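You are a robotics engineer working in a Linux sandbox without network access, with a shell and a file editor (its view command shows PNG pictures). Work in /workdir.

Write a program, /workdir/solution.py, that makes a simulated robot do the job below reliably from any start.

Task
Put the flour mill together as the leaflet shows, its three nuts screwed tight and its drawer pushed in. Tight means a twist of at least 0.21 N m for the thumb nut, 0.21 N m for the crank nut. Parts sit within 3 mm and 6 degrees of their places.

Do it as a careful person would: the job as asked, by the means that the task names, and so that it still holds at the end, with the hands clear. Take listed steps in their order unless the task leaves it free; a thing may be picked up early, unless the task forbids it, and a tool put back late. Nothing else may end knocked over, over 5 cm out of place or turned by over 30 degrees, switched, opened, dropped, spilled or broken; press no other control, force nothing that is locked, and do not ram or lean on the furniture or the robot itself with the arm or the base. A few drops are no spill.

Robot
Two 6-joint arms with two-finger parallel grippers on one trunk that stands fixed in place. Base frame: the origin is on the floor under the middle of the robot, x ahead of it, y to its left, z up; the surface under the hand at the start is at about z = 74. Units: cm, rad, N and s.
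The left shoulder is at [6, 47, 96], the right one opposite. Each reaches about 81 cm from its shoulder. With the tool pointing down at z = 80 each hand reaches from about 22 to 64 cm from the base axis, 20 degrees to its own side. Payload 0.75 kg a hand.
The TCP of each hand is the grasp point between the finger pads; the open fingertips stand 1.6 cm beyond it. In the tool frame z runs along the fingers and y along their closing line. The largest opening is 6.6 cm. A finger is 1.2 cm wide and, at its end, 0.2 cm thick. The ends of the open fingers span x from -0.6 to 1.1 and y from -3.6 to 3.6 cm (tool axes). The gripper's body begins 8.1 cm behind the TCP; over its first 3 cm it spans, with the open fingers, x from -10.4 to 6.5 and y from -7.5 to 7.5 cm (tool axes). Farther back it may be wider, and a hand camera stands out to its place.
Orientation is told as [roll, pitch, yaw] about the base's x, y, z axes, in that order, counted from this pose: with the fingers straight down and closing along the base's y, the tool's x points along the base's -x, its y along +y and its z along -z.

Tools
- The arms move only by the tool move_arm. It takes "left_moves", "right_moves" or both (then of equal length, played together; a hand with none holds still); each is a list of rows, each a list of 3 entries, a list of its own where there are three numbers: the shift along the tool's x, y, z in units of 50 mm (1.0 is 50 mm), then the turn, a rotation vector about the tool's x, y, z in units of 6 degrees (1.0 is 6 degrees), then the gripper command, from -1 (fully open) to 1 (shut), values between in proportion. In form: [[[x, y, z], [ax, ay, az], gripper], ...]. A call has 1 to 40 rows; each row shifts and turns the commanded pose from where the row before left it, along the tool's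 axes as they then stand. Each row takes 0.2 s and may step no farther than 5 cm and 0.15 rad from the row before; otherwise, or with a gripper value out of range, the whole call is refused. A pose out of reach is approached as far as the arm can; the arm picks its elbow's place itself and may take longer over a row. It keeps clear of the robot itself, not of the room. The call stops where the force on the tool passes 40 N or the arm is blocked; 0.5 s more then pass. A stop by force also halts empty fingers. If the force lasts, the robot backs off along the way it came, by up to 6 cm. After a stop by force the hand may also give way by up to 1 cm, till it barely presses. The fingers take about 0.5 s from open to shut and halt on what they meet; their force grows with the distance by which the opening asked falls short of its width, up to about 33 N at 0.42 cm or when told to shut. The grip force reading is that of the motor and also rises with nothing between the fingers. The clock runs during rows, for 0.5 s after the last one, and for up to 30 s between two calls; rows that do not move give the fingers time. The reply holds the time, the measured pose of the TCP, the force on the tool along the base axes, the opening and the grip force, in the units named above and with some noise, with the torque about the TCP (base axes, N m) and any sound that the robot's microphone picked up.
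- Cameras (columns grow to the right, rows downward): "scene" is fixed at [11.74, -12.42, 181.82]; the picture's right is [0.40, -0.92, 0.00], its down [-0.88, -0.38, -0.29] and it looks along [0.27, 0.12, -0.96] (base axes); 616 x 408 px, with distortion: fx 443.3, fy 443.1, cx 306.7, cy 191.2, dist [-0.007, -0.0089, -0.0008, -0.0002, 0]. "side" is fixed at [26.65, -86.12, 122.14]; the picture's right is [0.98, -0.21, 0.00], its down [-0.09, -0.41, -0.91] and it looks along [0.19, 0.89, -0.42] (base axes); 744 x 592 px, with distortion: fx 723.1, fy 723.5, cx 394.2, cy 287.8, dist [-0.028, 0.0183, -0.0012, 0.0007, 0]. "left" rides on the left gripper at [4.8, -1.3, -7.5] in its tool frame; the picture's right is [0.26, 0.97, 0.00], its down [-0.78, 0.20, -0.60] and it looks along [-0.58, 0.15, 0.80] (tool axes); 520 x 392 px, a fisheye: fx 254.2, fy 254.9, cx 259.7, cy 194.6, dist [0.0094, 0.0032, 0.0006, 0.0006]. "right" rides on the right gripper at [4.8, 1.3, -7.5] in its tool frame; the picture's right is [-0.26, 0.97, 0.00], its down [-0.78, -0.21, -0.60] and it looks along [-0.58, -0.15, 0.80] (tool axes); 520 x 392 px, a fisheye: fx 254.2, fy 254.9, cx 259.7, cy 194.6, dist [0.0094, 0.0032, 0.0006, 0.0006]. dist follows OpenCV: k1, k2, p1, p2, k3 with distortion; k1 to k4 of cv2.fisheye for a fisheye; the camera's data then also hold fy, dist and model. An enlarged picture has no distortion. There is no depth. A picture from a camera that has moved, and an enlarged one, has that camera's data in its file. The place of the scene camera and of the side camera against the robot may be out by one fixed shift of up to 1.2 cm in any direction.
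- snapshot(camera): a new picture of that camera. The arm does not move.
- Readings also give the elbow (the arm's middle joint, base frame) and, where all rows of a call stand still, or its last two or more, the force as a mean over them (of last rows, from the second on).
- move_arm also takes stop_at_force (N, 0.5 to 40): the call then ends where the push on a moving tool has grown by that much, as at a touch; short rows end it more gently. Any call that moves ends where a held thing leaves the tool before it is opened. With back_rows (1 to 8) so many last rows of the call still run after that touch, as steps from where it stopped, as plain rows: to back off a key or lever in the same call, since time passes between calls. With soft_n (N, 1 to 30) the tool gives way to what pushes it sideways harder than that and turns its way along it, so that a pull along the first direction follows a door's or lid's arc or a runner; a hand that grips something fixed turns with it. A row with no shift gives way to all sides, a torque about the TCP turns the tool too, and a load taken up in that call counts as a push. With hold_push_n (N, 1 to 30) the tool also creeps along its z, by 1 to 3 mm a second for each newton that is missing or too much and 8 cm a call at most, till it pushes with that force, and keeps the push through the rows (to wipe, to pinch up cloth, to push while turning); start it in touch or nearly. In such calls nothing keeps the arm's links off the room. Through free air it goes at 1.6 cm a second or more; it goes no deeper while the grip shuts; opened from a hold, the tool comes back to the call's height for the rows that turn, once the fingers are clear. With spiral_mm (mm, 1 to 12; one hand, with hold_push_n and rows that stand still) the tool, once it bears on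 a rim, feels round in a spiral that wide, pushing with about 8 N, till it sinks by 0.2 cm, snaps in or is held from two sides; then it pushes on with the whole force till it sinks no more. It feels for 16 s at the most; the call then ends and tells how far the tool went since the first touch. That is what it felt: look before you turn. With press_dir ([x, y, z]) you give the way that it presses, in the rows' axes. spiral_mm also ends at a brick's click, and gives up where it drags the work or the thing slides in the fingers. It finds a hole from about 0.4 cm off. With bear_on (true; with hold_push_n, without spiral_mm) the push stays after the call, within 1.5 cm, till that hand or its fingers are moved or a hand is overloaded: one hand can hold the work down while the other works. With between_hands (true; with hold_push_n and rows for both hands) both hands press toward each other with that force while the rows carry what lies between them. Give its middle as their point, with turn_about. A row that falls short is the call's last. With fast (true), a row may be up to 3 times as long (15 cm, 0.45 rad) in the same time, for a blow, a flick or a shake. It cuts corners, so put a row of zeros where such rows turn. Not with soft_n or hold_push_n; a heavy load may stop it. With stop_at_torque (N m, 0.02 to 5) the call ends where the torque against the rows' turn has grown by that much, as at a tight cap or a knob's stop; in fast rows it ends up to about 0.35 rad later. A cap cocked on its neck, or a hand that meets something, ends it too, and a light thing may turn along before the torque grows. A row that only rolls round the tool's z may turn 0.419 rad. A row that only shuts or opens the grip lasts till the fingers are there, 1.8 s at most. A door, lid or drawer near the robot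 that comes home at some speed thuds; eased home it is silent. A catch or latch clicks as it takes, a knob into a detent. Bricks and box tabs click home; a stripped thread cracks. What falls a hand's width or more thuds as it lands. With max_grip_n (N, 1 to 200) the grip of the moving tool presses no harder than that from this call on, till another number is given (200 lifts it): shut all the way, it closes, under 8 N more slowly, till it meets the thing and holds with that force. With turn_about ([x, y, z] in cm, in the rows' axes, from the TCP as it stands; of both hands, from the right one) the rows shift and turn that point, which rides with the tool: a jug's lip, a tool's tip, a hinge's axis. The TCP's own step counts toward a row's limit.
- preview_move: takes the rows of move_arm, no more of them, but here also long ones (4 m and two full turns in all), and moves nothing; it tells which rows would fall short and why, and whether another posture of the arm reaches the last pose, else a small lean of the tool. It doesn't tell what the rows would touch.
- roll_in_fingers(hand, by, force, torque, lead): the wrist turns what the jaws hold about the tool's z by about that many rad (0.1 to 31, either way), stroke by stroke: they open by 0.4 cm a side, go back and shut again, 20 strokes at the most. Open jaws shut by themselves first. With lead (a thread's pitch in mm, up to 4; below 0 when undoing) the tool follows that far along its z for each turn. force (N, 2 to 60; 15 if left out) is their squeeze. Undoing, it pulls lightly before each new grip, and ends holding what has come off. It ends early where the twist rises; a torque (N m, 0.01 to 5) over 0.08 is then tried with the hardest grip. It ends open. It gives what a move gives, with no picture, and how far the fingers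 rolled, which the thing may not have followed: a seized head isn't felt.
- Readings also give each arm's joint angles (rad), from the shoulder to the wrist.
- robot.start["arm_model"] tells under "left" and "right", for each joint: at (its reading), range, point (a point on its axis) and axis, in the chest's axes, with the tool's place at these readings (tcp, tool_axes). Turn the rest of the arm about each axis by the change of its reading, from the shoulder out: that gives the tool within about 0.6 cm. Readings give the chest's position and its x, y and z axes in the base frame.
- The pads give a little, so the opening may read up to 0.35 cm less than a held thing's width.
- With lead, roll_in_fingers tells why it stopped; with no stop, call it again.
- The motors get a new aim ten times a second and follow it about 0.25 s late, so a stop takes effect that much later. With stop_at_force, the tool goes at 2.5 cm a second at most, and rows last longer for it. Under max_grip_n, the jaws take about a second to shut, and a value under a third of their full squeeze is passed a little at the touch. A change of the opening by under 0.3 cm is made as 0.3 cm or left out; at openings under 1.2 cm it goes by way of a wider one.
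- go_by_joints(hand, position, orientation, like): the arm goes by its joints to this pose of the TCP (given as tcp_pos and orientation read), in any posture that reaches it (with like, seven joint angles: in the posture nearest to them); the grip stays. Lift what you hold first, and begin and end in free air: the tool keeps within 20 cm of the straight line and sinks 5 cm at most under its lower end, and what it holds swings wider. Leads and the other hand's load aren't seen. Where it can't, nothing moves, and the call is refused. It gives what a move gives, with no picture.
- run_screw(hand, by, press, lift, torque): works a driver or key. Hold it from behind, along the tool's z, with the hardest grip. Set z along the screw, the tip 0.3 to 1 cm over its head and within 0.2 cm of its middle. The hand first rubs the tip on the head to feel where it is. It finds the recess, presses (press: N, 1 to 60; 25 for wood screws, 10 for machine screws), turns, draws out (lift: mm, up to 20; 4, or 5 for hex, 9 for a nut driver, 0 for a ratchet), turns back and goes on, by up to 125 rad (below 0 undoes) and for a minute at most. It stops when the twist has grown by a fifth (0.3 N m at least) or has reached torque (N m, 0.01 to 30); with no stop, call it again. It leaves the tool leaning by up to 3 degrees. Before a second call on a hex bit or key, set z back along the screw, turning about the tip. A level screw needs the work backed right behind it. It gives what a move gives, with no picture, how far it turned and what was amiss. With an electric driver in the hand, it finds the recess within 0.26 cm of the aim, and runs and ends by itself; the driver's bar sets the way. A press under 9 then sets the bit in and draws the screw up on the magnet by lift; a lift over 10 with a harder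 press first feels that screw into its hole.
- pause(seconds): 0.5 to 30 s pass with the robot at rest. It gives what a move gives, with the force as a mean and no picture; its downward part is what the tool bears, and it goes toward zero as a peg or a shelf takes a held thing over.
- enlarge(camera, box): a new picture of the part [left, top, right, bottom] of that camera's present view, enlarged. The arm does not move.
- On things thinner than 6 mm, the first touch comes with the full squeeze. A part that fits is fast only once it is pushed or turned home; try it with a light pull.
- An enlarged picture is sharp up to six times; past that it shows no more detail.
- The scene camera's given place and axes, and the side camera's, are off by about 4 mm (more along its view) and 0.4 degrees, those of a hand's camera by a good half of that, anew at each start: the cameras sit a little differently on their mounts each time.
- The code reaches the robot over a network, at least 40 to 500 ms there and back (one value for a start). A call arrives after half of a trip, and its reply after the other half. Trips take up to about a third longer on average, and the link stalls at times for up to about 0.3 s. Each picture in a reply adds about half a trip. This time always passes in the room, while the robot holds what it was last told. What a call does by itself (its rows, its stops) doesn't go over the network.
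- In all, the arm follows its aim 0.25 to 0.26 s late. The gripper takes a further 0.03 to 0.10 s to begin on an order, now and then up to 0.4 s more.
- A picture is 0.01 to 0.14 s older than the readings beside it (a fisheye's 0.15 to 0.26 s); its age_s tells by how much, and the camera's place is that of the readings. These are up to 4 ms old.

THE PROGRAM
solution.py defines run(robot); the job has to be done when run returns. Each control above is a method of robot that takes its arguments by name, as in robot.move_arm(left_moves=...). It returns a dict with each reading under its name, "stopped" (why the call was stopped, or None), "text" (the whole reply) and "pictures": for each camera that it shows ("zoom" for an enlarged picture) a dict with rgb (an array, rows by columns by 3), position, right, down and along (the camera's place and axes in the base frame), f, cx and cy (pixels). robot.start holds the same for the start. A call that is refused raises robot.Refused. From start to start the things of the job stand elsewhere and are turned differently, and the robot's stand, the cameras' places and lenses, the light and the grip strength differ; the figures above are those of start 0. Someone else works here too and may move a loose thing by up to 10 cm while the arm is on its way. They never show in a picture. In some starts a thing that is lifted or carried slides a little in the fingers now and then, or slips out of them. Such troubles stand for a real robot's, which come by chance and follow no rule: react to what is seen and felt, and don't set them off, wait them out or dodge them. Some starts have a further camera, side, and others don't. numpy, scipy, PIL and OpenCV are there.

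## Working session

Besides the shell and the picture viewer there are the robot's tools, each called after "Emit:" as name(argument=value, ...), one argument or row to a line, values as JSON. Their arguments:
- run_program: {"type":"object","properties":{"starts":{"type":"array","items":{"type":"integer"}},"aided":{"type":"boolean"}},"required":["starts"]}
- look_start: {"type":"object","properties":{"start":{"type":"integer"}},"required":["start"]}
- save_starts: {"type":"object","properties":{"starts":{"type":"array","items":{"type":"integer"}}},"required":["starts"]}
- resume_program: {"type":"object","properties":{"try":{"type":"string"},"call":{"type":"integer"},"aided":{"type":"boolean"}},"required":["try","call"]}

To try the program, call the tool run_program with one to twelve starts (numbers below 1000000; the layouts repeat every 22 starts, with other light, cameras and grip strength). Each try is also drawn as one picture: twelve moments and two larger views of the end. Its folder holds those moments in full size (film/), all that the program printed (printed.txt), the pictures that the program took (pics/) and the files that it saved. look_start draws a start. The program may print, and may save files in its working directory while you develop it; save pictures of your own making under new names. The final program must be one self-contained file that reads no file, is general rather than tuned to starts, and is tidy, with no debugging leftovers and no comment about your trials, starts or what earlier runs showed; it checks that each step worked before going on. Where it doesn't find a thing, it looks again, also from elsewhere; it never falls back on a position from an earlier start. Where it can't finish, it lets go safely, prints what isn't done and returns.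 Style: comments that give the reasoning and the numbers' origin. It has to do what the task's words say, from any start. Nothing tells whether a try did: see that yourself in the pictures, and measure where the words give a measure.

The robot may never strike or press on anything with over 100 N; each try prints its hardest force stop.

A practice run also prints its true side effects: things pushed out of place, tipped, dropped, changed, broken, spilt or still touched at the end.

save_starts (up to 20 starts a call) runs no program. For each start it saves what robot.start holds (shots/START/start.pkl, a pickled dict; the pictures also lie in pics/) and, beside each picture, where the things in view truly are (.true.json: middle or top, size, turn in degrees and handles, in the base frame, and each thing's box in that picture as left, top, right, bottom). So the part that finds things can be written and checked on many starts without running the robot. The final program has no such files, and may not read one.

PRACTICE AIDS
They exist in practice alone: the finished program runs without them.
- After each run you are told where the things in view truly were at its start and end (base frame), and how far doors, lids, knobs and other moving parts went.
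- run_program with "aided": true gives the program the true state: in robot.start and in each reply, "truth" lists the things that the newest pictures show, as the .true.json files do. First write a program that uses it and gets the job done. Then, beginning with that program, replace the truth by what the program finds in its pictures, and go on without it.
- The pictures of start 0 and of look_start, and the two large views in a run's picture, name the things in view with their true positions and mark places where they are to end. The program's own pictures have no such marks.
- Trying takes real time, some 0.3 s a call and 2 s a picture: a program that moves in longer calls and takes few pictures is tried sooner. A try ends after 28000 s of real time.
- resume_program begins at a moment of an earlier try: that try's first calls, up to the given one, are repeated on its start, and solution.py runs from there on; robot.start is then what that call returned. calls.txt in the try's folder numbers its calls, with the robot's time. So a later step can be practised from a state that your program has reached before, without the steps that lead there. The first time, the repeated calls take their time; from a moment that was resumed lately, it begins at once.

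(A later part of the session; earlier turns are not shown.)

Emit:
run_program(
  starts=[89,90,92,93,95,98,99,100,103,104,105,107],
  aided=true,
)

```text
start 89: the program ran to its end; ended at 2360 s after 1378 calls; force stops 0; side effects: none; picture: runs/053_start89/film.png
truly, at the start (base frame, cm): flour mill base middle [47.1, 3.9, 83.5], turned -89.0 degrees; flour drawer middle [44.1, -38.8, 76.2], turned -135.0 degrees; bushing middle [42.8, 41.8, 76.9], turned -100.0 degrees; bushing middle [41.8, 35.9, 76.9], turned -100.0 degrees; spindle middle [46.9, 24.8, 82.1], turned -100.0 degrees; cone burr middle [40.0, 28.6, 77.6], turned -100.0 degrees; burr housing middle [31.1, -22.8, 76.3], turned -43.0 degrees; hopper middle [31.6, -8.6, 76.6], turned 73.0 degrees; spacer middle [50.2, 40.5, 80.4], turned -100.0 degrees; spacer middle [49.2, 34.5, 80.4], turned -100.0 degrees; bridge bar middle [34.4, 37.2, 77.2], turned -100.0 degrees; crank middle [44.9, -22.5, 76.9], turned 71.0 degrees; thumb nut middle [50.8, -11.6, 74.7], turned 104.0 degrees; thumb nut middle [31.7, 4.8, 74.7], turned 103.0 degrees; crank nut middle [32.8, 25.3, 77.3], turned 80.0 degrees; flour mill leaflet middle [64.9, -17.0, 87.3], turned -90.0 degrees
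truly, at the end (base frame, cm): flour mill base middle [47.3, 4.3, 83.5], turned -87.0 degrees; flour drawer middle [33.3, -3.4, 76.2], turned 1.0 degrees; bushing middle [47.3, 4.4, 80.7], turned 1.0 degrees; bushing middle [47.3, 4.3, 91.4], turned -73.0 degrees; spindle middle [47.3, 4.3, 87.7], turned 177.0 degrees; cone burr middle [47.3, 4.4, 83.8], turned 87.0 degrees; burr housing middle [47.2, 4.4, 83.1], turned -87.0 degrees; hopper middle [47.2, 4.4, 87.3], turned -42.0 degrees; spacer middle [47.0, 10.0, 86.0], turned -72.0 degrees; spacer middle [47.5, -1.2, 86.0], turned 153.0 degrees; bridge bar middle [47.3, 4.4, 90.9], turned 93.0 degrees; crank middle [47.4, -0.6, 95.3], turned -89.0 degrees; thumb nut middle [47.6, -1.2, 92.1], turned 120.0 degrees; thumb nut middle [47.0, 9.9, 92.1], turned -47.0 degrees; crank nut middle [47.3, 4.2, 95.7], turned 1.0 degrees; pusher middle [36.1, -58.8, 79.6], turned -90.0 degrees
      truth: flour drawer [33.3, -3.4, 76.2] yaw 1.0 tilt 0
calls 1378 clock 2359.9 cpu 178

start 90: the program ran to its end; ended at 2311 s after 1252 calls; force stops 0; side effects: none; picture: runs/053_start90/film.png
truly, at the start (base frame, cm): flour mill base middle [45.9, -8.0, 83.5], turned -90.0 degrees; flour drawer middle [32.9, -53.1, 76.2], turned -14.0 degrees; bushing middle [53.5, 30.0, 76.9], turned -92.0 degrees; bushing middle [53.3, 24.0, 76.9], turned -92.0 degrees; spindle middle [59.9, 13.7, 82.1], turned -92.0 degrees; cone burr middle [52.5, 16.5, 77.6], turned -92.0 degrees; burr housing middle [45.3, -50.8, 76.3], turned -67.0 degrees; hopper middle [41.8, -33.0, 76.6], turned 44.0 degrees; spacer middle [61.0, 29.7, 80.4], turned -92.0 degrees; spacer middle [60.8, 23.7, 80.4], turned -92.0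 degrees; bridge bar middle [45.8, 24.3, 77.2], turned -92.0 degrees; crank middle [32.0, -14.7, 76.9], turned -1.0 degrees; thumb nut middle [33.9, -8.2, 74.7], turned -130.0 degrees; thumb nut middle [60.8, 3.5, 74.7], turned -34.0 degrees; crank nut middle [45.8, 12.3, 77.3], turned 88.0 degrees; flour mill leaflet middle [64.9, -27.0, 87.3], turned -90.0 degrees
truly, at the end (base frame, cm): flour mill base middle [46.0, -8.2, 83.5], turned -92.0 degrees; flour drawer middle [43.8, -8.2, 77.4], turned -92.0 degrees; bushing middle [46.0, -8.2, 80.7], turned -50.0 degrees; bushing middle [46.0, -8.2, 91.3], turned -34.0 degrees; spindle middle [46.0, -8.2, 87.6], turned -95.0 degrees; cone burr middle [46.0, -8.2, 83.8], turned 174.0 degrees; burr housing middle [46.0, -8.2, 83.1], turned 88.0 degrees; hopper middle [45.9, -8.2, 87.3], turned 147.0 degrees; spacer middle [46.2, -2.6, 86.0], turned -16.0 degrees; spacer middle [45.9, -13.9, 86.0], turned -156.0 degrees; bridge bar middle [46.0, -8.2, 90.9], turned -92.0 degrees; crank middle [45.8, -13.1, 95.4], turned -92.0 degrees; thumb nut middle [46.2, -2.6, 92.1], turned -48.0 degrees; thumb nut middle [45.8, -13.8, 92.1], turned -93.0 degrees; crank nut middle [46.0, -8.3, 95.7], turned 68.0 degrees; pusher middle [36.1, -68.8, 79.6], turned -90.0 degrees
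The mill is put together.
calls 1252 clock 2310.5 cpu 154

start 92: the program ran to its end; ended at 2134 s after 1382 calls; force stops 0; side effects: none; picture: runs/053_start92/film.png
truly, at the start (base frame, cm): flour mill base middle [51.4, 9.4, 83.5], turned -93.0 degrees; flour drawer middle [37.8, -22.0, 76.2], turned 23.0 degrees; bushing middle [45.3, 47.7, 76.9], turned -88.0 degrees; bushing middle [45.5, 41.8, 76.9], turned -88.0 degrees; spindle middle [52.9, 32.1, 82.1], turned -88.0 degrees; cone burr middle [45.3, 34.2, 77.6], turned -88.0 degrees; burr housing middle [38.1, 6.1, 76.3], turned -101.0 degrees; hopper middle [51.8, -16.7, 76.6], turned 25.0 degrees; spacer middle [52.8, 48.1, 80.4], turned -88.0 degrees; spacer middle [53.0, 42.1, 80.4], turned -88.0 degrees; bridge bar middle [38.0, 41.4, 77.2], turned -88.0 degrees; crank middle [40.4, -39.9, 76.9], turned 50.0 degrees; thumb nut middle [39.4, -9.8, 74.7], turned 86.0 degrees; thumb nut middle [45.9, 21.5, 74.7], turned 80.0 degrees; crank nut middle [39.0, 29.5, 77.3], turned 92.0 degrees; mill parts board middle [45.6, 38.8, 76.0], turned -88.0 degrees
truly, at the end (base frame, cm): flour mill base middle [53.1, 3.8, 83.5], turned -92.0 degrees; flour drawer middle [50.9, 3.9, 77.4], turned -92.0 degrees; bushing middle [53.1, 3.8, 80.7], turned -39.0 degrees; bushing middle [53.1, 3.7, 91.4], turned 106.0 degrees; spindle middle [53.1, 3.7, 87.7], turned 173.0 degrees; cone burr middle [53.1, 3.8, 83.8], turned 82.0 degrees; burr housing middle [53.1, 3.7, 83.1], turned -92.0 degrees; hopper middle [53.0, 3.8, 87.3], turned 84.0 degrees; spacer middle [53.3, 9.3, 86.0], turned 103.0 degrees; spacer middle [52.8, -1.9, 86.0], turned -180.0 degrees; bridge bar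 middle [53.1, 3.7, 90.9], turned -92.0 degrees; crank middle [52.6, -1.3, 95.3], turned -95.0 degrees; thumb nut middle [52.9, -1.8, 92.1], turned 66.0 degrees; thumb nut middle [53.3, 9.4, 92.1], turned -18.0 degrees; crank nut middle [53.0, 3.6, 95.7], turned 135.0 degrees; pusher middle [41.1, -53.8, 79.6], turned -90.0 degrees
The mill is put together.
calls 1382 clock 2133.7 cpu 150

start 93: the program ran to its end; ended at 2439 s after 1354 calls; force stops 0; side effects: none; picture: runs/053_start93/film.png
truly, at the start (base frame, cm): flour mill base middle [47.0, -11.5, 83.5], turned -90.0 degrees; flour drawer middle [41.0, -56.4, 76.2], turned -149.0 degrees; bushing middle [40.1, 27.5, 76.9], turned -84.0 degrees; bushing middle [40.7, 21.5, 76.9], turned -84.0 degrees; spindle middle [48.6, 12.3, 82.1], turned -84.0 degrees; cone burr middle [40.9, 14.0, 77.6], turned -84.0 degrees; burr housing middle [32.4, -14.0, 76.3], turned 118.0 degrees; hopper middle [47.5, -29.2, 76.6], turned -92.0 degrees; spacer middle [47.5, 28.2, 80.4], turned -84.0 degrees; spacer middle [48.1, 22.3, 80.4], turned -84.0 degrees; bridge bar middle [33.2, 20.8, 77.2], turned -84.0 degrees; crank middle [36.1, -31.9, 76.9], turned -74.0 degrees; thumb nut middle [35.2, -1.0, 74.7], turned 69.0 degrees; thumb nut middle [43.1, 0.9, 74.7], turned 65.0 degrees; crank nut middle [34.9, 8.9, 77.3], turned 96.0 degrees; mill parts board middle [41.0, 18.5, 76.0], turned -84.0 degrees
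truly, at the end (base frame, cm): flour mill base middle [46.2, -10.1, 83.5], turned -78.0 degrees; flour drawer middle [44.0, -10.6, 77.4], turned -78.0 degrees; bushing middle [46.2, -10.0, 80.7], turned -124.0 degrees; bushing middle [46.2, -10.1, 91.4], turned 163.0 degrees; spindle middle [46.2, -10.1, 87.7], turned -170.0 degrees; cone burr middle [46.2, -10.1, 83.8], turned 99.0 degrees; burr housing middle [46.3, -10.1, 83.1], turned -78.0 degrees; hopper middle [46.3, -10.1, 87.3], turned -35.0 degrees; spacer middle [45.1, -4.6, 86.0], turned 163.0 degrees; spacer middle [47.4, -15.6, 86.0], turned 0.0 degrees; bridge bar middle [46.2, -10.1, 90.9], turned -78.0 degrees; crank middle [47.3, -15.0, 95.3], turned -78.0 degrees; thumb nut middle [45.0, -4.6, 92.1], turned -30.0 degrees; thumb nut middle [47.3, -15.6, 92.1], turned -136.0 degrees; crank nut middle [46.2, -10.3, 95.7], turned -82.0 degrees; pusher middle [36.1, -73.8, 79.6], turned -90.0 degrees
The mill is put together.
calls 1354 clock 2439.2 cpu 220

start 95: the program ran to its end; ended at 1725 s after 1118 calls; force stops 0; side effects: none; picture: runs/053_start95/film.png
truly, at the start (base frame, cm): flour mill base middle [47.3, 8.7, 83.5], turned -89.0 degrees; flour drawer middle [39.5, -23.9, 76.2], turned -168.0 degrees; bushing middle [42.7, 42.7, 76.9], turned -82.0 degrees; bushing middle [43.5, 36.8, 76.9], turned -82.0 degrees; spindle middle [51.9, 27.9, 82.1], turned -82.0 degrees; cone burr middle [44.1, 29.3, 77.6], turned -82.0 degrees; burr housing middle [29.0, -12.0, 76.3], turned -95.0 degrees; hopper middle [40.2, -7.5, 76.6], turned 95.0 degrees; spacer middle [50.2, 43.8, 80.4], turned -82.0 degrees; spacer middle [51.0, 37.8, 80.4], turned -82.0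 degrees; bridge bar middle [36.1, 35.8, 77.2], turned -82.0 degrees; crank middle [33.8, -37.3, 76.9], turned 151.0 degrees; thumb nut middle [30.3, 6.5, 74.7], turned 153.0 degrees; thumb nut middle [34.5, 13.1, 74.7], turned -78.0 degrees; crank nut middle [38.3, 24.0, 77.3], turned 98.0 degrees; mill parts board middle [44.0, 33.8, 76.0], turned -82.0 degrees
truly, at the end (base frame, cm): flour mill base middle [47.4, 8.8, 83.5], turned -88.0 degrees; flour drawer middle [45.2, 8.8, 77.4], turned -88.0 degrees; bushing middle [47.3, 8.8, 91.4], turned 166.0 degrees; bushing middle [47.4, 8.9, 80.7], turned -138.0 degrees; spindle middle [47.4, 8.8, 87.7], turned 175.0 degrees; cone burr middle [47.3, 8.9, 83.8], turned -5.0 degrees; burr housing middle [47.3, 8.9, 83.1], turned 92.0 degrees; hopper middle [47.3, 8.9, 87.3], turned 123.0 degrees; spacer middle [47.3, 14.5, 86.0], turned -177.0 degrees; spacer middle [47.5, 3.2, 86.0], turned -176.0 degrees; bridge bar middle [47.3, 8.9, 90.9], turned 91.0 degrees; crank middle [47.4, 3.8, 95.3], turned -89.0 degrees; thumb nut middle [47.5, 3.2, 92.1], turned 53.0 degrees; thumb nut middle [47.2, 14.4, 92.1], turned 152.0 degrees; crank nut middle [47.4, 8.7, 95.7], turned -155.0 degrees; pusher middle [36.1, -53.8, 79.6], turned -90.0 degrees
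The mill is put together.
calls 1118 clock 1724.6 cpu 139

start 98: the program ran to its end; ended at 2204 s after 1474 calls; force stops 0; side effects: none; picture: runs/053_start98/film.png
truly, at the start (base frame, cm): flour mill base middle [47.0, -4.9, 83.5], turned 93.0 degrees; flour drawer middle [39.9, -58.8, 76.2], turned -13.0 degrees; bushing middle [52.0, 28.5, 76.9], turned -97.0 degrees; bushing middle [51.2, 22.5, 76.9], turned -97.0 degrees; spindle middle [56.9, 11.7, 82.1], turned -97.0 degrees; cone burr middle [49.8, 15.1, 77.6], turned -97.0 degrees; burr housing middle [40.5, -41.8, 76.3], turned 178.0 degrees; hopper middle [48.0, -23.0, 76.6], turned -103.0 degrees; spacer middle [59.4, 27.5, 80.4], turned -97.0 degrees; spacer middle [58.7, 21.6, 80.4], turned -97.0 degrees; bridge bar middle [43.8, 23.4, 77.2], turned -97.0 degrees; crank middle [54.6, -49.6, 76.9], turned 89.0 degrees; thumb nut middle [36.4, -9.6, 74.7], turned 76.0 degrees; thumb nut middle [35.8, -28.4, 74.7], turned -35.0 degrees; crank nut middle [42.8, 11.5, 77.3], turned 83.0 degrees; flour mill leaflet middle [68.5, -26.4, 87.3], turned -92.0 degrees
truly, at the end (base frame, cm): flour mill base middle [42.6, -4.4, 83.5], turned 29.0 degrees; flour drawer middle [43.7, -6.3, 77.4], turned 29.0 degrees; bushing middle [42.7, -4.4, 80.7], turned -59.0 degrees; bushing middle [42.7, -4.4, 91.3], turned -25.0 degrees; spindle middle [42.7, -4.4, 87.6], turned -158.0 degrees; cone burr middle [42.7, -4.4, 83.8], turned -67.0 degrees; burr housing middle [42.6, -4.4, 83.1], turned 29.0 degrees; hopper middle [42.7, -4.4, 87.3], turned -89.0 degrees; spacer middle [47.6, -1.7, 86.0], turned -62.0 degrees; spacer middle [37.7, -7.0, 86.0], turned -21.0 degrees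; bridge bar middle [42.6, -4.4, 90.9], turned -152.0 degrees; crank middle [47.0, -2.0, 95.4], turned 28.0 degrees; thumb nut middle [47.5, -1.7, 92.1], turned 53.0 degrees; thumb nut middle [37.7, -7.0, 92.1], turned 37.0 degrees; crank nut middle [42.7, -4.4, 95.7], turned -34.0 degrees; pusher middle [41.1, -73.8, 79.6], turned -90.0 degrees
The mill is put together.
calls 1474 clock 2204.4 cpu 190

start 99: the program ran to its end; ended at 2262 s after 1550 calls; force stops 0; side effects: none; picture: runs/053_start99/film.png
truly, at the start (base frame, cm): flour mill base middle [51.1, -12.0, 83.5], turned -90.0 degrees; flour drawer middle [50.7, -49.5, 76.2], turned -151.0 degrees; bushing middle [46.2, 27.5, 76.9], turned -83.0 degrees; bushing middle [46.9, 21.5, 76.9], turned -83.0 degrees; spindle middle [55.1, 12.4, 82.1], turned -83.0 degrees; cone burr middle [47.3, 14.0, 77.6], turned -83.0 degrees; burr housing middle [37.0, -38.7, 76.3], turned -62.0 degrees; hopper middle [52.8, -32.8, 76.6], turned 60.0 degrees; spacer middle [53.7, 28.3, 80.4], turned -83.0 degrees; spacer middle [54.4, 22.4, 80.4], turned -83.0 degrees; bridge bar middle [39.5, 20.6, 77.2], turned -83.0 degrees; crank middle [37.4, -19.5, 76.9], turned 137.0 degrees; thumb nut middle [46.6, 0.9, 74.7], turned 122.0 degrees; thumb nut middle [36.0, -7.4, 74.7], turned 178.0 degrees; crank nut middle [41.4, 8.8, 77.3], turned 97.0 degrees; mill parts board middle [47.3, 18.5, 76.0], turned -83.0 degrees
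truly, at the end (base frame, cm): flour mill base middle [47.7, -7.9, 83.5], turned -87.0 degrees; flour drawer middle [45.4, -8.0, 77.4], turned -87.0 degrees; bushing middle [47.7, -8.0, 91.4], turned 157.0 degrees; bushing middle [47.7, -7.8, 80.7], turned -86.0 degrees; spindle middle [47.7, -7.9, 87.7], turned 88.0 degrees; cone burr middle [47.7, -7.9, 83.8], turned 88.0 degrees; burr housing middle [47.6, -7.9, 83.1], turned 93.0 degrees; hopper middle [47.6, -7.9, 87.3], turned 110.0 degrees; spacer middle [47.3, -2.3, 86.0], turned -175.0 degrees; spacer middle [48.0, -13.5, 86.0], turned -27.0 degrees; bridge bar middle [47.7, -7.9, 90.9], turned 93.0 degrees; crank middle [47.9, -12.9, 95.3], turned -87.0 degrees; thumb nut middle [48.0, -13.4, 92.1], turned -154.0 degrees; thumb nut middle [47.4, -2.3, 92.1], turned 96.0 degrees; crank nut middle [47.7, -8.1, 95.7], turned -177.0 degrees; pusher middle [41.1, -73.8, 79.6], turned -90.0 degrees
The mill is put together.
calls 1550 clock 2262.4 cpu 225

start 100: the program ran to its end; ended at 2041 s after 1337 calls; force stops 0; side effects: none; picture: runs/053_start100/film.png
truly, at the start (base frame, cm): flour mill base middle [56.1, 3.0, 83.5], turned -90.0 degrees; flour drawer middle [50.7, -40.5, 76.2], turned 30.0 degrees; bushing middle [54.4, 42.8, 76.9], turned -98.0 degrees; bushing middle [53.6, 36.8, 76.9], turned -98.0 degrees; spindle middle [59.1, 26.0, 82.1], turned -98.0 degrees; cone burr middle [52.0, 29.5, 77.6], turned -98.0 degrees; burr housing middle [42.9, -22.4, 76.3], turned -69.0 degrees; hopper middle [56.2, -23.6, 76.6], turned 79.0 degrees; spacer middle [61.9, 41.7, 80.4], turned -98.0 degrees; spacer middle [61.0, 35.8, 80.4], turned -98.0 degrees; bridge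 bar middle [46.2, 37.9, 77.2], turned -98.0 degrees; crank middle [41.8, -1.3, 76.9], turned 179.0 degrees; thumb nut middle [41.4, 14.3, 74.7], turned 160.0 degrees; thumb nut middle [39.7, 3.8, 74.7], turned 150.0 degrees; crank nut middle [45.0, 25.9, 77.3], turned 82.0 degrees; mill parts board middle [53.2, 33.9, 76.0], turned -98.0 degrees
truly, at the end (base frame, cm): flour mill base middle [54.4, 5.0, 83.5], turned -60.0 degrees; flour drawer middle [50.7, -40.5, 76.2], turned 30.0 degrees; bushing middle [54.4, 5.0, 80.8], turned 19.0 degrees; bushing middle [54.5, 5.0, 91.4], turned -37.0 degrees; spindle middle [54.5, 5.0, 87.7], turned 148.0 degrees; cone burr middle [54.5, 5.0, 83.8], turned -122.0 degrees; burr housing middle [54.4, 5.0, 83.1], turned -60.0 degrees; hopper middle [54.4, 5.0, 87.3], turned 167.0 degrees; spacer middle [51.7, 9.9, 86.0], turned -72.0 degrees; spacer middle [57.2, 0.1, 86.0], turned -177.0 degrees; bridge bar middle [54.5, 5.0, 90.9], turned -60.0 degrees; crank middle [58.9, 2.3, 95.1], turned -32.0 degrees; thumb nut middle [51.7, 9.9, 92.1], turned -135.0 degrees; thumb nut middle [57.2, 0.2, 92.1], turned 117.0 degrees; crank nut middle [54.7, 4.9, 96.3], turned 164.0 degrees; pusher middle [46.1, -58.8, 79.6], turned -90.0 degrees
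Stopped: the crank cannot be turned to its place. Not done: crank nut, drawer.
calls 1337 clock 2040.8 cpu 192

start 103: the program ran to its end; ended at 382 s after 275 calls; force stops 8, the hardest at 40 N; side effects: fm shell is still touched; picture: runs/053_start103/film.png
truly, at the start (base frame, cm): flour mill base middle [54.3, 1.6, 83.5], turned -90.0 degrees; flour drawer middle [45.7, -44.6, 76.2], turned -29.0 degrees; bushing middle [60.1, 38.5, 76.9], turned -92.0 degrees; bushing middle [59.9, 32.5, 76.9], turned -92.0 degrees; spindle middle [66.5, 22.2, 82.1], turned -92.0 degrees; cone burr middle [59.1, 25.0, 77.6], turned -92.0 degrees; burr housing middle [46.9, -19.9, 76.3], turned 93.0 degrees; hopper middle [56.8, -21.2, 76.6], turned -96.0 degrees; spacer middle [67.6, 38.2, 80.4], turned -92.0 degrees; spacer middle [67.4, 32.2, 80.4], turned -92.0 degrees; bridge bar middle [52.4, 32.7, 77.2], turned -92.0 degrees; crank middle [60.2, -34.1, 76.9], turned -92.0 degrees; thumb nut middle [40.4, 4.5, 74.7], turned 142.0 degrees; thumb nut middle [41.0, -3.6, 74.7], turned -167.0 degrees; crank nut middle [52.5, 20.7, 77.3], turned 88.0 degrees; mill parts board middle [59.8, 29.5, 76.0], turned -92.0 degrees
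truly, at the end (base frame, cm): flour mill base middle [54.3, 1.6, 83.5], turned -90.0 degrees; flour drawer middle [45.7, -44.6, 76.2], turned -29.0 degrees; bushing middle [54.3, 1.5, 80.7], turned 5.0 degrees; bushing middle [59.9, 32.5, 76.9], turned -92.0 degrees; spindle middle [54.4, 1.5, 87.6], turned -42.0 degrees; cone burr middle [54.4, 1.5, 83.8], turned -132.0 degrees; burr housing middle [41.0, -0.8, 78.9], turned 80.0 degrees; hopper middle [56.8, -21.2, 76.6], turned -96.0 degrees; spacer middle [67.6, 38.2, 80.4], turned -92.0 degrees; spacer middle [67.4, 32.2, 80.4], turned -92.0 degrees; bridge bar middle [52.4, 32.7, 77.2], turned -92.0 degrees; crank middle [60.2, -34.1, 76.9], turned -92.0 degrees; thumb nut middle [40.4, 4.5, 74.7], turned 142.0 degrees; thumb nut middle [40.1, -1.6, 74.7], turned -147.0 degrees; crank nut middle [52.5, 20.7, 77.3], turned 88.0 degrees; pusher middle [46.1, -63.8, 79.6], turned -90.0 degrees
      truth: thumb nut [40.1, -1.6, 74.7] yaw -147.0 tilt 0
calls 275 clock 381.6 cpu 88

start 104: the program ran to its end; ended at 3022 s after 1517 calls; force stops 0; side effects: none; picture: runs/053_start104/film.png
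truly, at the start (base frame, cm): flour mill base middle [50.7, -14.6, 83.5], turned -87.0 degrees; flour drawer middle [39.4, -50.7, 76.2], turned 33.0 degrees; bushing middle [51.9, 22.7, 76.9], turned -70.0 degrees; bushing middle [54.0, 17.0, 76.9], turned -70.0 degrees; spindle middle [63.9, 10.0, 82.1], turned -70.0 degrees; cone burr middle [56.0, 9.8, 77.6], turned -70.0 degrees; burr housing middle [38.1, -28.6, 76.3], turned 4.0 degrees; hopper middle [52.3, -33.2, 76.6], turned -80.0 degrees; spacer middle [59.0, 25.2, 80.4], turned -70.0 degrees; spacer middle [61.0, 19.5, 80.4], turned -70.0 degrees; bridge bar middle [46.9, 14.5, 77.2], turned -70.0 degrees; crank middle [55.1, -50.4, 76.9], turned 89.0 degrees; thumb nut middle [38.0, -12.9, 74.7], turned -87.0 degrees; thumb nut middle [39.1, -7.1, 74.7], turned 9.0 degrees; crank nut middle [51.4, 3.3, 77.3], turned 110.0 degrees; mill parts board middle [55.0, 14.2, 76.0], turned -70.0 degrees
truly, at the end (base frame, cm): flour mill base middle [45.3, -11.5, 83.5], turned -104.0 degrees; flour drawer middle [43.2, -10.9, 77.4], turned -104.0 degrees; bushing middle [45.3, -11.5, 80.7], turned -137.0 degrees; bushing middle [45.4, -11.6, 91.4], turned -30.0 degrees; spindle middle [45.3, -11.6, 87.7], turned -17.0 degrees; cone burr middle [45.4, -11.5, 83.8], turned 163.0 degrees; burr housing middle [45.4, -11.5, 83.1], turned -104.0 degrees; hopper middle [45.3, -11.5, 87.3], turned 131.0 degrees; spacer middle [46.7, -6.1, 86.0], turned -56.0 degrees; spacer middle [44.1, -16.9, 86.0], turned -133.0 degrees; bridge bar middle [45.4, -11.6, 90.9], turned -104.0 degrees; crank middle [44.2, -16.4, 95.3], turned -104.0 degrees; thumb nut middle [44.0, -17.0, 92.1], turned -113.0 degrees; thumb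 nut middle [46.6, -6.1, 92.1], turned -73.0 degrees; crank nut middle [45.4, -11.7, 95.7], turned -63.0 degrees; pusher middle [41.1, -73.8, 79.6], turned -90.0 degrees
The mill is put together.
calls 1517 clock 3021.3 cpu 226

start 105: the program ran to its end; ended at 1787 s after 1228 calls; force stops 0; side effects: none; picture: runs/053_start105/film.png
truly, at the start (base frame, cm): flour mill base middle [47.0, -1.3, 83.5], turned -87.0 degrees; flour drawer middle [37.0, -47.1, 76.2], turned 114.0 degrees; bushing middle [51.1, 37.3, 76.9], turned -82.0 degrees; bushing middle [51.9, 31.3, 76.9], turned -82.0 degrees; spindle middle [60.3, 22.4, 82.1], turned -82.0 degrees; cone burr middle [52.5, 23.9, 77.6], turned -82.0 degrees; burr housing middle [37.2, -27.0, 76.3], turned 15.0 degrees; hopper middle [31.6, 3.5, 76.6], turned 134.0 degrees; spacer middle [58.5, 38.3, 80.4], turned -82.0 degrees; spacer middle [59.4, 32.4, 80.4], turned -82.0 degrees; bridge bar middle [44.5, 30.3, 77.2], turned -82.0 degrees; crank middle [50.3, -44.7, 76.9], turned -88.0 degrees; thumb nut middle [31.6, -17.3, 74.7], turned -45.0 degrees; thumb nut middle [59.5, 4.8, 74.7], turned 45.0 degrees; crank nut middle [46.7, 18.5, 77.3], turned 98.0 degrees; flour mill leaflet middle [64.9, -22.0, 87.3], turned -90.0 degrees
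truly, at the end (base frame, cm): flour mill base middle [47.1, -1.5, 83.5], turned -88.0 degrees; flour drawer middle [44.9, -1.5, 77.4], turned -88.0 degrees; bushing middle [47.2, -1.5, 91.4], turned -22.0 degrees; bushing middle [47.2, -1.5, 80.7], turned -166.0 degrees; spindle middle [47.2, -1.5, 87.7], turned 87.0 degrees; cone burr middle [47.2, -1.5, 83.8], turned 88.0 degrees; burr housing middle [47.1, -1.5, 83.1], turned 91.0 degrees; hopper middle [47.0, -1.6, 87.3], turned -104.0 degrees; spacer middle [46.9, 4.1, 86.0], turned 1.0 degrees; spacer middle [47.3, -7.1, 86.0], turned -28.0 degrees; bridge bar middle [47.1, -1.5, 90.9], turned 92.0 degrees; crank middle [47.3, -6.5, 95.3], turned -89.0 degrees; thumb nut middle [47.3, -7.1, 92.1], turned 168.0 degrees; thumb nut middle [47.0, 4.1, 92.1], turned 10.0 degrees; crank nut middle [47.2, -1.6, 95.7], turned -169.0 degrees; pusher middle [36.1, -63.8, 79.6], turned -90.0 degrees
The mill is put together.
calls 1228 clock 1786.8 cpu 146

start 107: the program ran to its end; ended at 657 s after 427 calls; force stops 1, the hardest at 40 N; side effects: fm shell is still touched; picture: runs/053_start107/film.png
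truly, at the start (base frame, cm): flour mill base middle [57.2, 10.8, 83.5], turned -92.0 degrees; flour drawer middle [45.8, -35.8, 76.2], turned -15.0 degrees; bushing middle [61.7, 46.0, 76.9], turned -95.0 degrees; bushing middle [61.1, 40.0, 76.9], turned -95.0 degrees; spindle middle [67.3, 29.5, 82.1], turned -95.0 degrees; cone burr middle [60.0, 32.6, 77.6], turned -95.0 degrees; burr housing middle [42.2, -18.4, 76.3], turned 100.0 degrees; hopper middle [54.5, -6.1, 76.6], turned 66.0 degrees; spacer middle [69.1, 45.4, 80.4], turned -95.0 degrees; spacer middle [68.6, 39.4, 80.4], turned -95.0 degrees; bridge bar middle [53.7, 40.7, 77.2], turned -95.0 degrees; crank middle [42.4, 7.3, 76.9], turned 28.0 degrees; thumb nut middle [41.9, -4.6, 74.7], turned 101.0 degrees; thumb nut middle [42.0, 17.2, 74.7], turned 78.0 degrees; crank nut middle [53.1, 28.7, 77.3], turned 85.0 degrees; mill parts board middle [60.9, 37.0, 76.0], turned -95.0 degrees
truly, at the end (base frame, cm): flour mill base middle [47.1, 8.0, 83.5], turned -20.0 degrees; flour drawer middle [45.8, -35.8, 76.2], turned -15.0 degrees; bushing middle [47.2, 7.9, 80.7], turned 98.0 degrees; bushing middle [61.1, 40.0, 76.9], turned -95.0 degrees; spindle middle [47.2, 7.9, 87.6], turned 141.0 degrees; cone burr middle [47.2, 7.9, 83.8], turned -129.0 degrees; burr housing middle [46.7, 7.1, 95.3], turned 157.0 degrees; hopper middle [54.5, -6.1, 76.6], turned 66.0 degrees; spacer middle [69.1, 45.4, 80.4], turned -95.0 degrees; spacer middle [68.6, 39.4, 80.4], turned -95.0 degrees; bridge bar middle [53.7, 40.7, 77.2], turned -95.0 degrees; crank middle [48.0, -12.5, 76.9], turned -45.0 degrees; thumb nut middle [41.9, -4.6, 74.7], turned 101.0 degrees; thumb nut middle [42.4, 29.8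, 74.7], turned -104.0 degrees; crank nut middle [53.1, 28.7, 77.3], turned 85.0 degrees; flour mill leaflet middle [74.9, -12.0, 87.3], turned -90.0 degrees
      truth: burr housing [46.7, 7.1, 95.3] yaw 157.0 tilt 18
calls 427 clock 657.1 cpu 118
```

```bash
cd /workdir; for s in 89 90 92 93 95 98 99 100 103 104 105 107; do echo "== $s"; grep -E '!!|base move|Stopped|put together|Error|Traceback|is tight' runs/053_start$s/log.txt | cut -c1-170 | sed 's/the commanded pose is now.*call/call/'; done
```

```text
== 89
!! the thumb nut is not where it was call 461 clock 710.9
!! the left arm was stopped: stopped in row 5 (left hand): the held thing left the tool; call 626 clock 1038.1
!! the left arm was stopped: stopped in row 5 (left hand): the held thing left the tool; call 640 clock 1061.1
!! the left arm was stopped: stopped in row 5 (left hand): the held thing left the tool; call 652 clock 1082.8
A thumb nut is tight: it stood a twist of 0.26 N m.
!! the right arm was stopped: stopped in row 5 (right hand): the held thing left the tool; call 908 clock 1538.2
A thumb nut is tight: it stood a twist of 0.34 N m.
!! the crank nut is not seen on its thread call 1197 clock 2061.0
A crank nut is tight: it stood a twist of 0.27 N m.
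!! the drawer is forced off its way call 1312 clock 2267.1
!! the drawer is not seen in the hand call 1320 clock 2276.9
!! the drawer is not seen in the hand call 1327 clock 2285.4
!! the drawer is not seen in the hand call 1334 clock 2294.1
!! the drawer is not seen in the hand call 1341 clock 2302.8
!! the drawer is not seen in the hand call 1348 clock 2311.5
!! the drawer is not seen in the hand call 1355 clock 2320.2
!! the drawer is not seen in the hand call 1362 clock 2328.9
Stopped: the drawer is not seen in the hand. Not done: drawer.
!! the drawer is not where it was call 1377 clock 2353.1
== 90
A thumb nut is tight: it stood a twist of 0.53 N m.
A thumb nut is tight: it stood a twist of 0.65 N m.
A crank nut is tight: it stood a twist of 0.57 N m.
The mill is put together.
== 92
base move 3.7 1.0 [  51.01    5.68 -103.93] []
A thumb nut is tight: it stood a twist of 0.52 N m.
A thumb nut is tight: it stood a twist of 0.58 N m.
A crank nut is tight: it stood a twist of 0.39 N m.
!! the drawer is forced off its way call 1258 clock 1959.6
!! the drawer is forced off its way call 1313 clock 2032.2
The mill is put together.
== 93
base move 2.3 1.3 [ 46.24 -10.05 -76.79] []
!! the hopper is not where it was call 420 clock 720.7
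A thumb nut is tight: it stood a twist of 0.44 N m.
A thumb nut is tight: it stood a twist of 0.56 N m.
!! the crank nut is not seen on its thread call 1217 clock 2190.3
A crank nut is tight: it stood a twist of 0.58 N m.
The mill is put together.
== 95
A thumb nut is tight: it stood a twist of 0.38 N m.
A thumb nut is tight: it stood a twist of 0.49 N m.
A crank nut is tight: it stood a twist of 0.33 N m.
The mill is put together.
== 98
base move 37.2 1.6 [41.25 -3.33 31.63] ['thumb nut']
!! the base does not slide call 104 clock 157.4
base move 22.8 1.0 [43.36 -6.75 23.51] []
base move 20.0 1.0 [43.99 -5.41 17.48] []
!! the left arm was stopped: stopped in row 5 (left hand): the held thing left the tool; call 514 clock 671.6
!! the right arm was stopped: stopped in row 4 (right hand): the held thing left the tool; call 839 clock 1188.9
A thumb nut is tight: it stood a twist of 0.40 N m.
A thumb nut is tight: it stood a twist of 0.39 N m.
A crank nut is tight: it stood a twist of 0.35 N m.
The mill is put together.
== 99
base move 5.6 2.4 [ 50.11 -11.19 -76.89] [ 49.08  -6.81 -76.89] []
base move 3.2 1.4 [ 49.13  -6.49 -78.47] ['thumb nut']
!! the left arm was stopped: stopped in row 3 (left hand): the held thing left the tool; call 798 clock 1104.2
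A thumb nut is tight: it stood a twist of 0.40 N m.
!! the right arm was stopped: stopped in row 4 (right hand): the held thing left the tool; call 1087 clock 1564.5
A thumb nut is tight: it stood a twist of 0.29 N m.
!! the right arm was stopped: stopped in row 6 (right hand): the held thing left the tool; call 1105 clock 1588.9
!! the crank nut is not seen on its thread call 1401 clock 2052.1
A crank nut is tight: it stood a twist of 0.40 N m.
The mill is put together.
== 100
base move 8.9 1.0 [ 54.51   2.09 -66.86] []
!! the left arm was stopped: stopped in row 1 (left hand): the held thing left the tool; call 762 clock 1210.8
!! the left arm was stopped: stopped in row 6 (left hand): the held thing left the tool; call 772 clock 1227.5
A thumb nut is tight: it stood a twist of 0.33 N m.
A thumb nut is tight: it stood a twist of 0.38 N m.
!! the crank cannot be turned to its place call 1336 clock 2021.9
!! the crank cannot be turned to its place call 1336 clock 2021.9
!! the crank cannot be turned to its place call 1336 clock 2021.9
!! the crank cannot be turned to its place call 1336 clock 2021.9
!! the crank cannot be turned to its place call 1336 clock 2021.9
!! the crank cannot be turned to its place call 1336 clock 2021.9
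!! the crank cannot be turned to its place call 1336 clock 2021.9
!! the crank cannot be turned to its place call 1336 clock 2021.9
Stopped: the crank cannot be turned to its place. Not done: crank nut, drawer.
== 103
!! the housing is not where it was call 173 clock 259.9
!! the left arm was stopped: stopped in row 5 (left hand): the force on the tool passed its limit at 40 N (the readings are from after the stop); the commanded pose is no
!! the left arm was stopped: stopped in row 5 (left hand): the force on the tool passed its limit at 40 N (the readings are from after the stop); the commanded pose is no
!! the left arm was stopped: stopped in row 5 (left hand): the force on the tool passed its limit at 40 N (the readings are from after the stop); the commanded pose is no
!! the left arm was stopped: stopped in row 5 (left hand): the force on the tool passed its limit at 40 N (the readings are from after the stop); the commanded pose is no
!! the left arm was stopped: stopped in row 3 (left hand): the force on the tool passed its limit at 40 N (the readings are from after the stop); the commanded pose is no
!! the left arm was stopped: stopped in row 5 (left hand): the force on the tool passed its limit at 40 N (the readings are from after the stop); the commanded pose is no
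!! the left arm was stopped: stopped in row 4 (left hand): the force on the tool passed its limit at 40 N (the readings are from after the stop); the commanded pose is no
Stopped: the left arm was stopped: stopped in row 4 (left hand): the force on the tool passed its limit at 40 N (the readings are from after the stop); the commanded pose
!! the left arm was stopped: stopped in row 4 (left hand): the force on the tool passed its limit at 40 N (the readings are from after the stop); the commanded pose is no
== 104
base move 6.5 2.8 [ 48.45 -12.47 -66.43] [ 45.28 -10.33 -93.01] ['thumb nut']
base move 4.5 1.5 [ 44.89 -10.41 -95.92] ['thumb nut']
A thumb nut is tight: it stood a twist of 0.44 N m.
A thumb nut is tight: it stood a twist of 0.45 N m.
!! the crank nut is not seen on its thread call 1339 clock 2676.9
A crank nut is tight: it stood a twist of 0.36 N m.
!! the drawer is forced off its way call 1418 clock 2844.0
!! the drawer is forced off its way call 1438 clock 2876.5
The mill is put together.
== 105
A thumb nut is tight: it stood a twist of 0.36 N m.
A thumb nut is tight: it stood a twist of 0.47 N m.
!! the crank nut is not seen on its thread call 1102 clock 1601.2
A crank nut is tight: it stood a twist of 0.40 N m.
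The mill is put together.
== 107
base move 9.8 2.8 [ 52.14   8.31 -14.54] [49.54  6.7   5.39] ['crank']
!! the base does not slide call 99 clock 173.8
base move 7.2 1.6 [49.76  7.1  -6.51] ['thumb nut']
!! the base does not slide call 171 clock 274.8
base move 3.2 1.0 [ 47.53   8.66 -18.18] []
!! the housing has slid in the fingers call 401 clock 630.9
Stopped: a pose is out of the right arm's reach. Not done: burr housing, first spacer, second spacer, hopper, bridge, upper bushing, first thumb nut, second thumb nut, cr
!! the right arm was stopped: stopped in row 3 (right hand): the force on the tool passed its limit at 40 N (the readings are from after the stop); the commanded pose is 
```

```bash
cd /workdir; grep -v '   fit' runs/053_start103/log.txt | sed -n '/##### burr housing/,$p' | cut -c1-170 | head -70; grep -A60 '##### burr housing' runs/053_start103/log.txt | grep fit | head -0; grep -n 'fit 1[6-9][0-9] \|fit 20[0-9] ' runs/053_start103/log.txt | cut -c1-130 | tail -60
```

```text
##### burr housing clock 241.2 cpu 63
== saved 166 burr_housing clock 241.2
  aside housing [ 40. -12.] 68 0
  take housing right (-120,42 toll 0.0) -0.75 0 0
!! the housing is not where it was call 173 clock 259.9
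      truth: burr housing [45.6, -13.9, 76.3] yaw 94.0 tilt 0
burr housing: the housing is not where it was; trying again
    guess housing [ 43.61 -13.2   74.  ] 96 0 score 0.319 merit 0.70 colour 0.74 n 732
  aside housing [ 40. -12.] 68 0
  take housing right (60,42 toll 0.0) -0.7 180 180
      sink 0.74 -> 0.44 push 0 [0.09 0.16 0.59] [ 0.64 -0.15  0.01] [1.8, 2.5, -1.9]
      sink 0.59 -> 0.29 push 0 [0.01 0.01 0.24] [ 0.27  0.09 -0.04] [-5.9, -9.2, -0.7]
      sink 0.24 -> -0.06 push 0 [0.03 0.01 0.03] [ 0.21 -0.02 -0.07] [-5.3, -10.0, 0.9]
      sink 0.03 -> -0.27 push 0 [0.05 0.02 0.03] [ 0.14 -0.03  0.01] [-5.1, -6.7, 4.1]
  take housing left (-90,48 toll 0.3) -2.88 180 180
!! the left arm was stopped: stopped in row 5 (left hand): the force on the tool passed its limit at 40 N (the readings are from after the stop); the commanded pose is no
      truth: burr housing [40.9, -10.3, 76.8] yaw 70.0 tilt 5
      truth: thumb nut [40.9, -3.2, 74.7] yaw -148.0 tilt 0
burr housing: the left arm was stopped: stopped in row 5 (left hand): the force on the tool passed its limit at 40 N (the readings are from after the stop); the commanded
!! the left arm was stopped: stopped in row 5 (left hand): the force on the tool passed its limit at 40 N (the readings are from after the stop); the commanded pose is no
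      truth: burr housing [41.4, -8.2, 77.3] yaw 72.0 tilt 10
      truth: thumb nut [40.2, -2.5, 74.7] yaw -149.0 tilt 0
burr housing: the left arm was stopped: stopped in row 5 (left hand): the force on the tool passed its limit at 40 N (the readings are from after the stop); the commanded
!! the left arm was stopped: stopped in row 5 (left hand): the force on the tool passed its limit at 40 N (the readings are from after the stop); the commanded pose is no
      truth: burr housing [43.3, -5.9, 78.6] yaw 75.0 tilt 13
burr housing: the left arm was stopped: stopped in row 5 (left hand): the force on the tool passed its limit at 40 N (the readings are from after the stop); the commanded
!! the left arm was stopped: stopped in row 5 (left hand): the force on the tool passed its limit at 40 N (the readings are from after the stop); the commanded pose is no
      truth: burr housing [44.6, -4.1, 80.0] yaw 78.0 tilt 16
burr housing: the left arm was stopped: stopped in row 5 (left hand): the force on the tool passed its limit at 40 N (the readings are from after the stop); the commanded
!! the left arm was stopped: stopped in row 3 (left hand): the force on the tool passed its limit at 40 N (the readings are from after the stop); the commanded pose is no
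      truth: burr housing [43.4, -3.1, 78.5] yaw 79.0 tilt 18
burr housing: the left arm was stopped: stopped in row 3 (left hand): the force on the tool passed its limit at 40 N (the readings are from after the stop); the commanded
!! the left arm was stopped: stopped in row 5 (left hand): the force on the tool passed its limit at 40 N (the readings are from after the stop); the commanded pose is no
      truth: burr housing [44.2, -1.7, 79.2] yaw 80.0 tilt 20
burr housing: the left arm was stopped: stopped in row 5 (left hand): the force on the tool passed its limit at 40 N (the readings are from after the stop); the commanded
!! the left arm was stopped: stopped in row 4 (left hand): the force on the tool passed its limit at 40 N (the readings are from after the stop); the commanded pose is no
      truth: burr housing [43.4, -1.1, 78.8] yaw 81.0 tilt 22
Stopped: the left arm was stopped: stopped in row 4 (left hand): the force on the tool passed its limit at 40 N (the readings are from after the stop); the commanded pose
!! the left arm was stopped: stopped in row 4 (left hand): the force on the tool passed its limit at 40 N (the readings are from after the stop); the commanded pose is no
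      truth: burr housing [41.0, -0.8, 78.9] yaw 80.0 tilt 20
      truth: thumb nut [40.1, -1.6, 74.7] yaw -147.0 tilt 0
calls 275 clock 381.6 cpu 88
191:   fit 166 mill      le f 864 sup 0.61 odd 3.5 n  144 d [-0.1  0.8 -0.4 -0.2  0.  -0. ] 0.06s
192:   fit 166 burr      le f 864 sup 0.60 odd 0.7 n  283 d [ 0.1  0.1  0.6  0.8 -0.5 -0.1] 0.03s
199:   fit 172 leaflet   ri f 254 sup 0.75 odd 3.3 n  260 d [-4.4  9.  10.9  1.4  0.8 -0.2] 0.04s
200:   fit 172 mill      ri f 254 sup 0.51 odd 4.7 n  170 d [ 1.8  3.1  0.9 -0.3  0.  -0.4] 0.02s
201:   fit 172 mill      ri f 254 sup 0.58 odd 2.6 n  166 d [ 1.7  6.   0.9 -0.2  0.  -0.8] 0.03s
202:   fit 172 housing   ri f 254 sup 0.16 odd 3.7 n  519 d [-3.8  1.9  0.3  0.  -0.   0.2] 0.03s
203:   fit 172 drawer    ri f 254 sup 0.61 odd 4.2 n  134 d [ 8.  -1.9  1.2 -0.2  0.1  1. ] 0.01s
204:   fit 172 crank     ri f 254 sup 0.58 odd 3.5 n  182 d [ 0.6  2.6  0.4  0.1 -0.1 -0.2] 0.01s
205:   fit 172 hopper    ri f 254 sup 0.69 odd 2.3 n  288 d [0.5 0.2 0.4 0.  0.  0.6] 0.02s
206:   fit 173 housing   ri f 418 sup 0.12 odd 2.5 n  640 d [-1.6 -0.5 -0.6 -0.1  0.   0.3] 0.06s
210:   fit 176 mill      sc f2602 sup 0.44 odd 3.5 n  782 d [ 0.3 -3.4  0.1  0.  -0.   0.2] 0.08s
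211:   fit 176 mill      sc f2602 sup 0.64 odd 2.4 n  785 d [ 0.3 -7.3 -0.1  0.   0.   0.2] 0.06s
212:   fit 177 board     sc f1938 sup 0.46 odd 3.8 n  668 d [-0.2  0.1 -0.5 -0.   0.1 -0. ] 0.04s
213:   fit 177 board     sc f1938 sup 0.63 odd 1.8 n  668 d [-1.8  0.9  0.5 -0.  -0.1 -0.1] 0.04s
214:   fit 178 leaflet   sc f1385 sup 0.81 odd 2.3 n 1085 d [ 0.2  0.1  0.4  0.  -0.1 -0. ] 0.04s
215:   fit 179 drawer    sc f3371 sup 0.68 odd 8.3 n 1125 d [-4.9 -2.4 -0.1  0.1  0.  -0.7] 0.06s
216:   fit 180 crank     sc f3482 sup 0.24 odd 3.5 n  519 d [ 0.6 -0.8  0.2  0.  -0.  -0.6] 0.05s
217:   fit 180 crank     sc f3482 sup 0.69 odd 1.6 n  522 d [-1.3 -4.6 -0.1 -0.  -0.  -0.5] 0.03s
218:   fit 181 hopper    sc f3482 sup 0.43 odd 5.4 n  905 d [-2.1  0.1  0.3 -0.   0.  -0.1] 0.06s
219:   fit 181 hopper    sc f3482 sup 0.76 odd 1.6 n  904 d [-4.8  0.7  0.  -0.   0.1 -0.3] 0.04s
220:   fit 182 bridge    sc f3477 sup 0.82 odd 0.6 n  560 d [ 0.  -0.   0.1  0.   0.  -0. ] 0.02s
221:   fit 183 crank nut sc f3477 sup 0.78 odd 2.7 n  112 d [ 0.5 -0.8  0.4  0.   0.  -0.2] 0.01s
222:   fit 184 spacer    sc f3477 sup 0.68 odd 4.1 n  183 d [ 0.9  0.6 -0.2 -0.1  0.1 -0.1] 0.04s
223:   fit 185 spacer    sc f3482 sup 0.66 odd 5.1 n  170 d [ 1.4 -0.5 -0.  -0.1  0.1  1.5] 0.04s
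224:   fit 186 bushing   sc f3477 sup 0.68 odd 0.5 n  271 d [ 0.  0. -0. -0. -0.  0.] 0.02s
225:   fit 187 thumb nut sc f3477 sup 0.56 odd 0.5 n  260 d [-0. -0.  0.  0. -0.  0.] 0.02s
226:   fit 188 thumb nut sc f3477 sup 0.54 odd 0.5 n  257 d [ 0. -0.  0.  0. -0.  0.] 0.02s
227:   fit 190 housing   sc f3482 sup 0.70 odd 1.0 n  732 d [-1.1  1.3  2.1 -0.4  0.1 -1.9] 0.04s
231:   fit 194 leaflet   ri f 254 sup 0.78 odd 2.2 n  254 d [-1.8 -1.1 -0.3  0.2  0.3  0.2] 0.03s
232:   fit 194 mill      ri f 254 sup 0.61 odd 6.6 n  366 d [ 1.5  3.5  2.3 -0.2  0.4 -0.1] 0.05s
233:   fit 194 mill      ri f 254 sup 0.65 odd 3.2 n  362 d [ 1.2  5.1  1.7 -0.2  0.2  0.2] 0.05s
234:   fit 194 housing   ri f 254 sup 0.27 odd 1.7 n  528 d [ 0.1  1.2 -0.6  0.1  0.  -0.1] 0.03s
235:   fit 194 housing   ri f 254 sup 0.73 odd 2.4 n  519 d [ 2.4  6.9 -0.   0.  -0.   0.1] 0.04s
236:   fit 194 crank     ri f 254 sup 0.20 odd 1.0 n  115 d [-0.5  0.1 -0.2  0.   0.1  0. ] 0.01s
237:   fit 194 crank     ri f 254 sup 0.54 odd 3.5 n  120 d [ 3.8  8.8  0.5 -0.  -0.1 -0.1] 0.01s
238:   fit 194 hopper    ri f 254 sup 0.49 odd 4.1 n  327 d [ 1.  -0.5  0.8 -0.1 -0.  -0. ] 0.02s
239:   fit 194 hopper    ri f 254 sup 0.62 odd 2.5 n  322 d [ 7.  -2.2  0.1 -0.  -0.1 -0.4] 0.02s
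240:   fit 195 housing   ri f 426 sup 0.71 odd 2.6 n  649 d [-0.1  0.3  0.1  0.1 -0.1 -0.2] 0.04s
241:   fit 198 housing   ri f 355 sup 0.67 odd 1.8 n  631 d [-0.7 -0.1  0.3  0.  -0.1 -0.1] 0.06s
242:   fit 205 housing   ri f 254 sup 0.70 odd 1.0 n  558 d [-0.4 -0.1  1.  -0.6  0.2 -0.1] 0.07s
243:   fit 208 leaflet   ri f 254 sup 0.76 odd 1.5 n  195 d [-1.   0.6  0.8  0.1 -0.2  0.2] 0.02s
244:   fit 208 mill      ri f 254 sup 0.67 odd 1.9 n  126 d [-0.8 -0.4  0.7 -0.2  0.   0.1] 0.03s
245:   fit 208 mill      ri f 254 sup 0.71 odd 1.4 n  126 d [-0.7  3.9  0.  -0.1 -0.1  0.3] 0.03s
246:   fit 208 drawer    ri f 254 sup 0.51 odd 0.3 n  105 d [ 0.1  0.1 -0.1 -0.  -0.  -0. ] 0.01s
247:   fit 208 drawer    ri f 254 sup 0.60 odd 1.0 n  108 d [ 0.9  2.2 -0.1 -0.  -0.  -2.6] 0.01s
248:   fit 208 crank     ri f 254 sup 0.48 odd 0.6 n   72 d [ 0.2 -0.1  0.1 -0.  -0.  -0.2] 0.01s
249:   fit 208 hopper    ri f 254 sup 0.44 odd 1.2 n  131 d [ 0.3 -0.1  0.2 -0.1 -0.   0.6] 0.02s
250:   fit 209 housing   ri f 254 sup 0.64 odd 0.8 n  558 d [-0.   0.1 -0.1 -0.   0.   0. ] 0.03s
```

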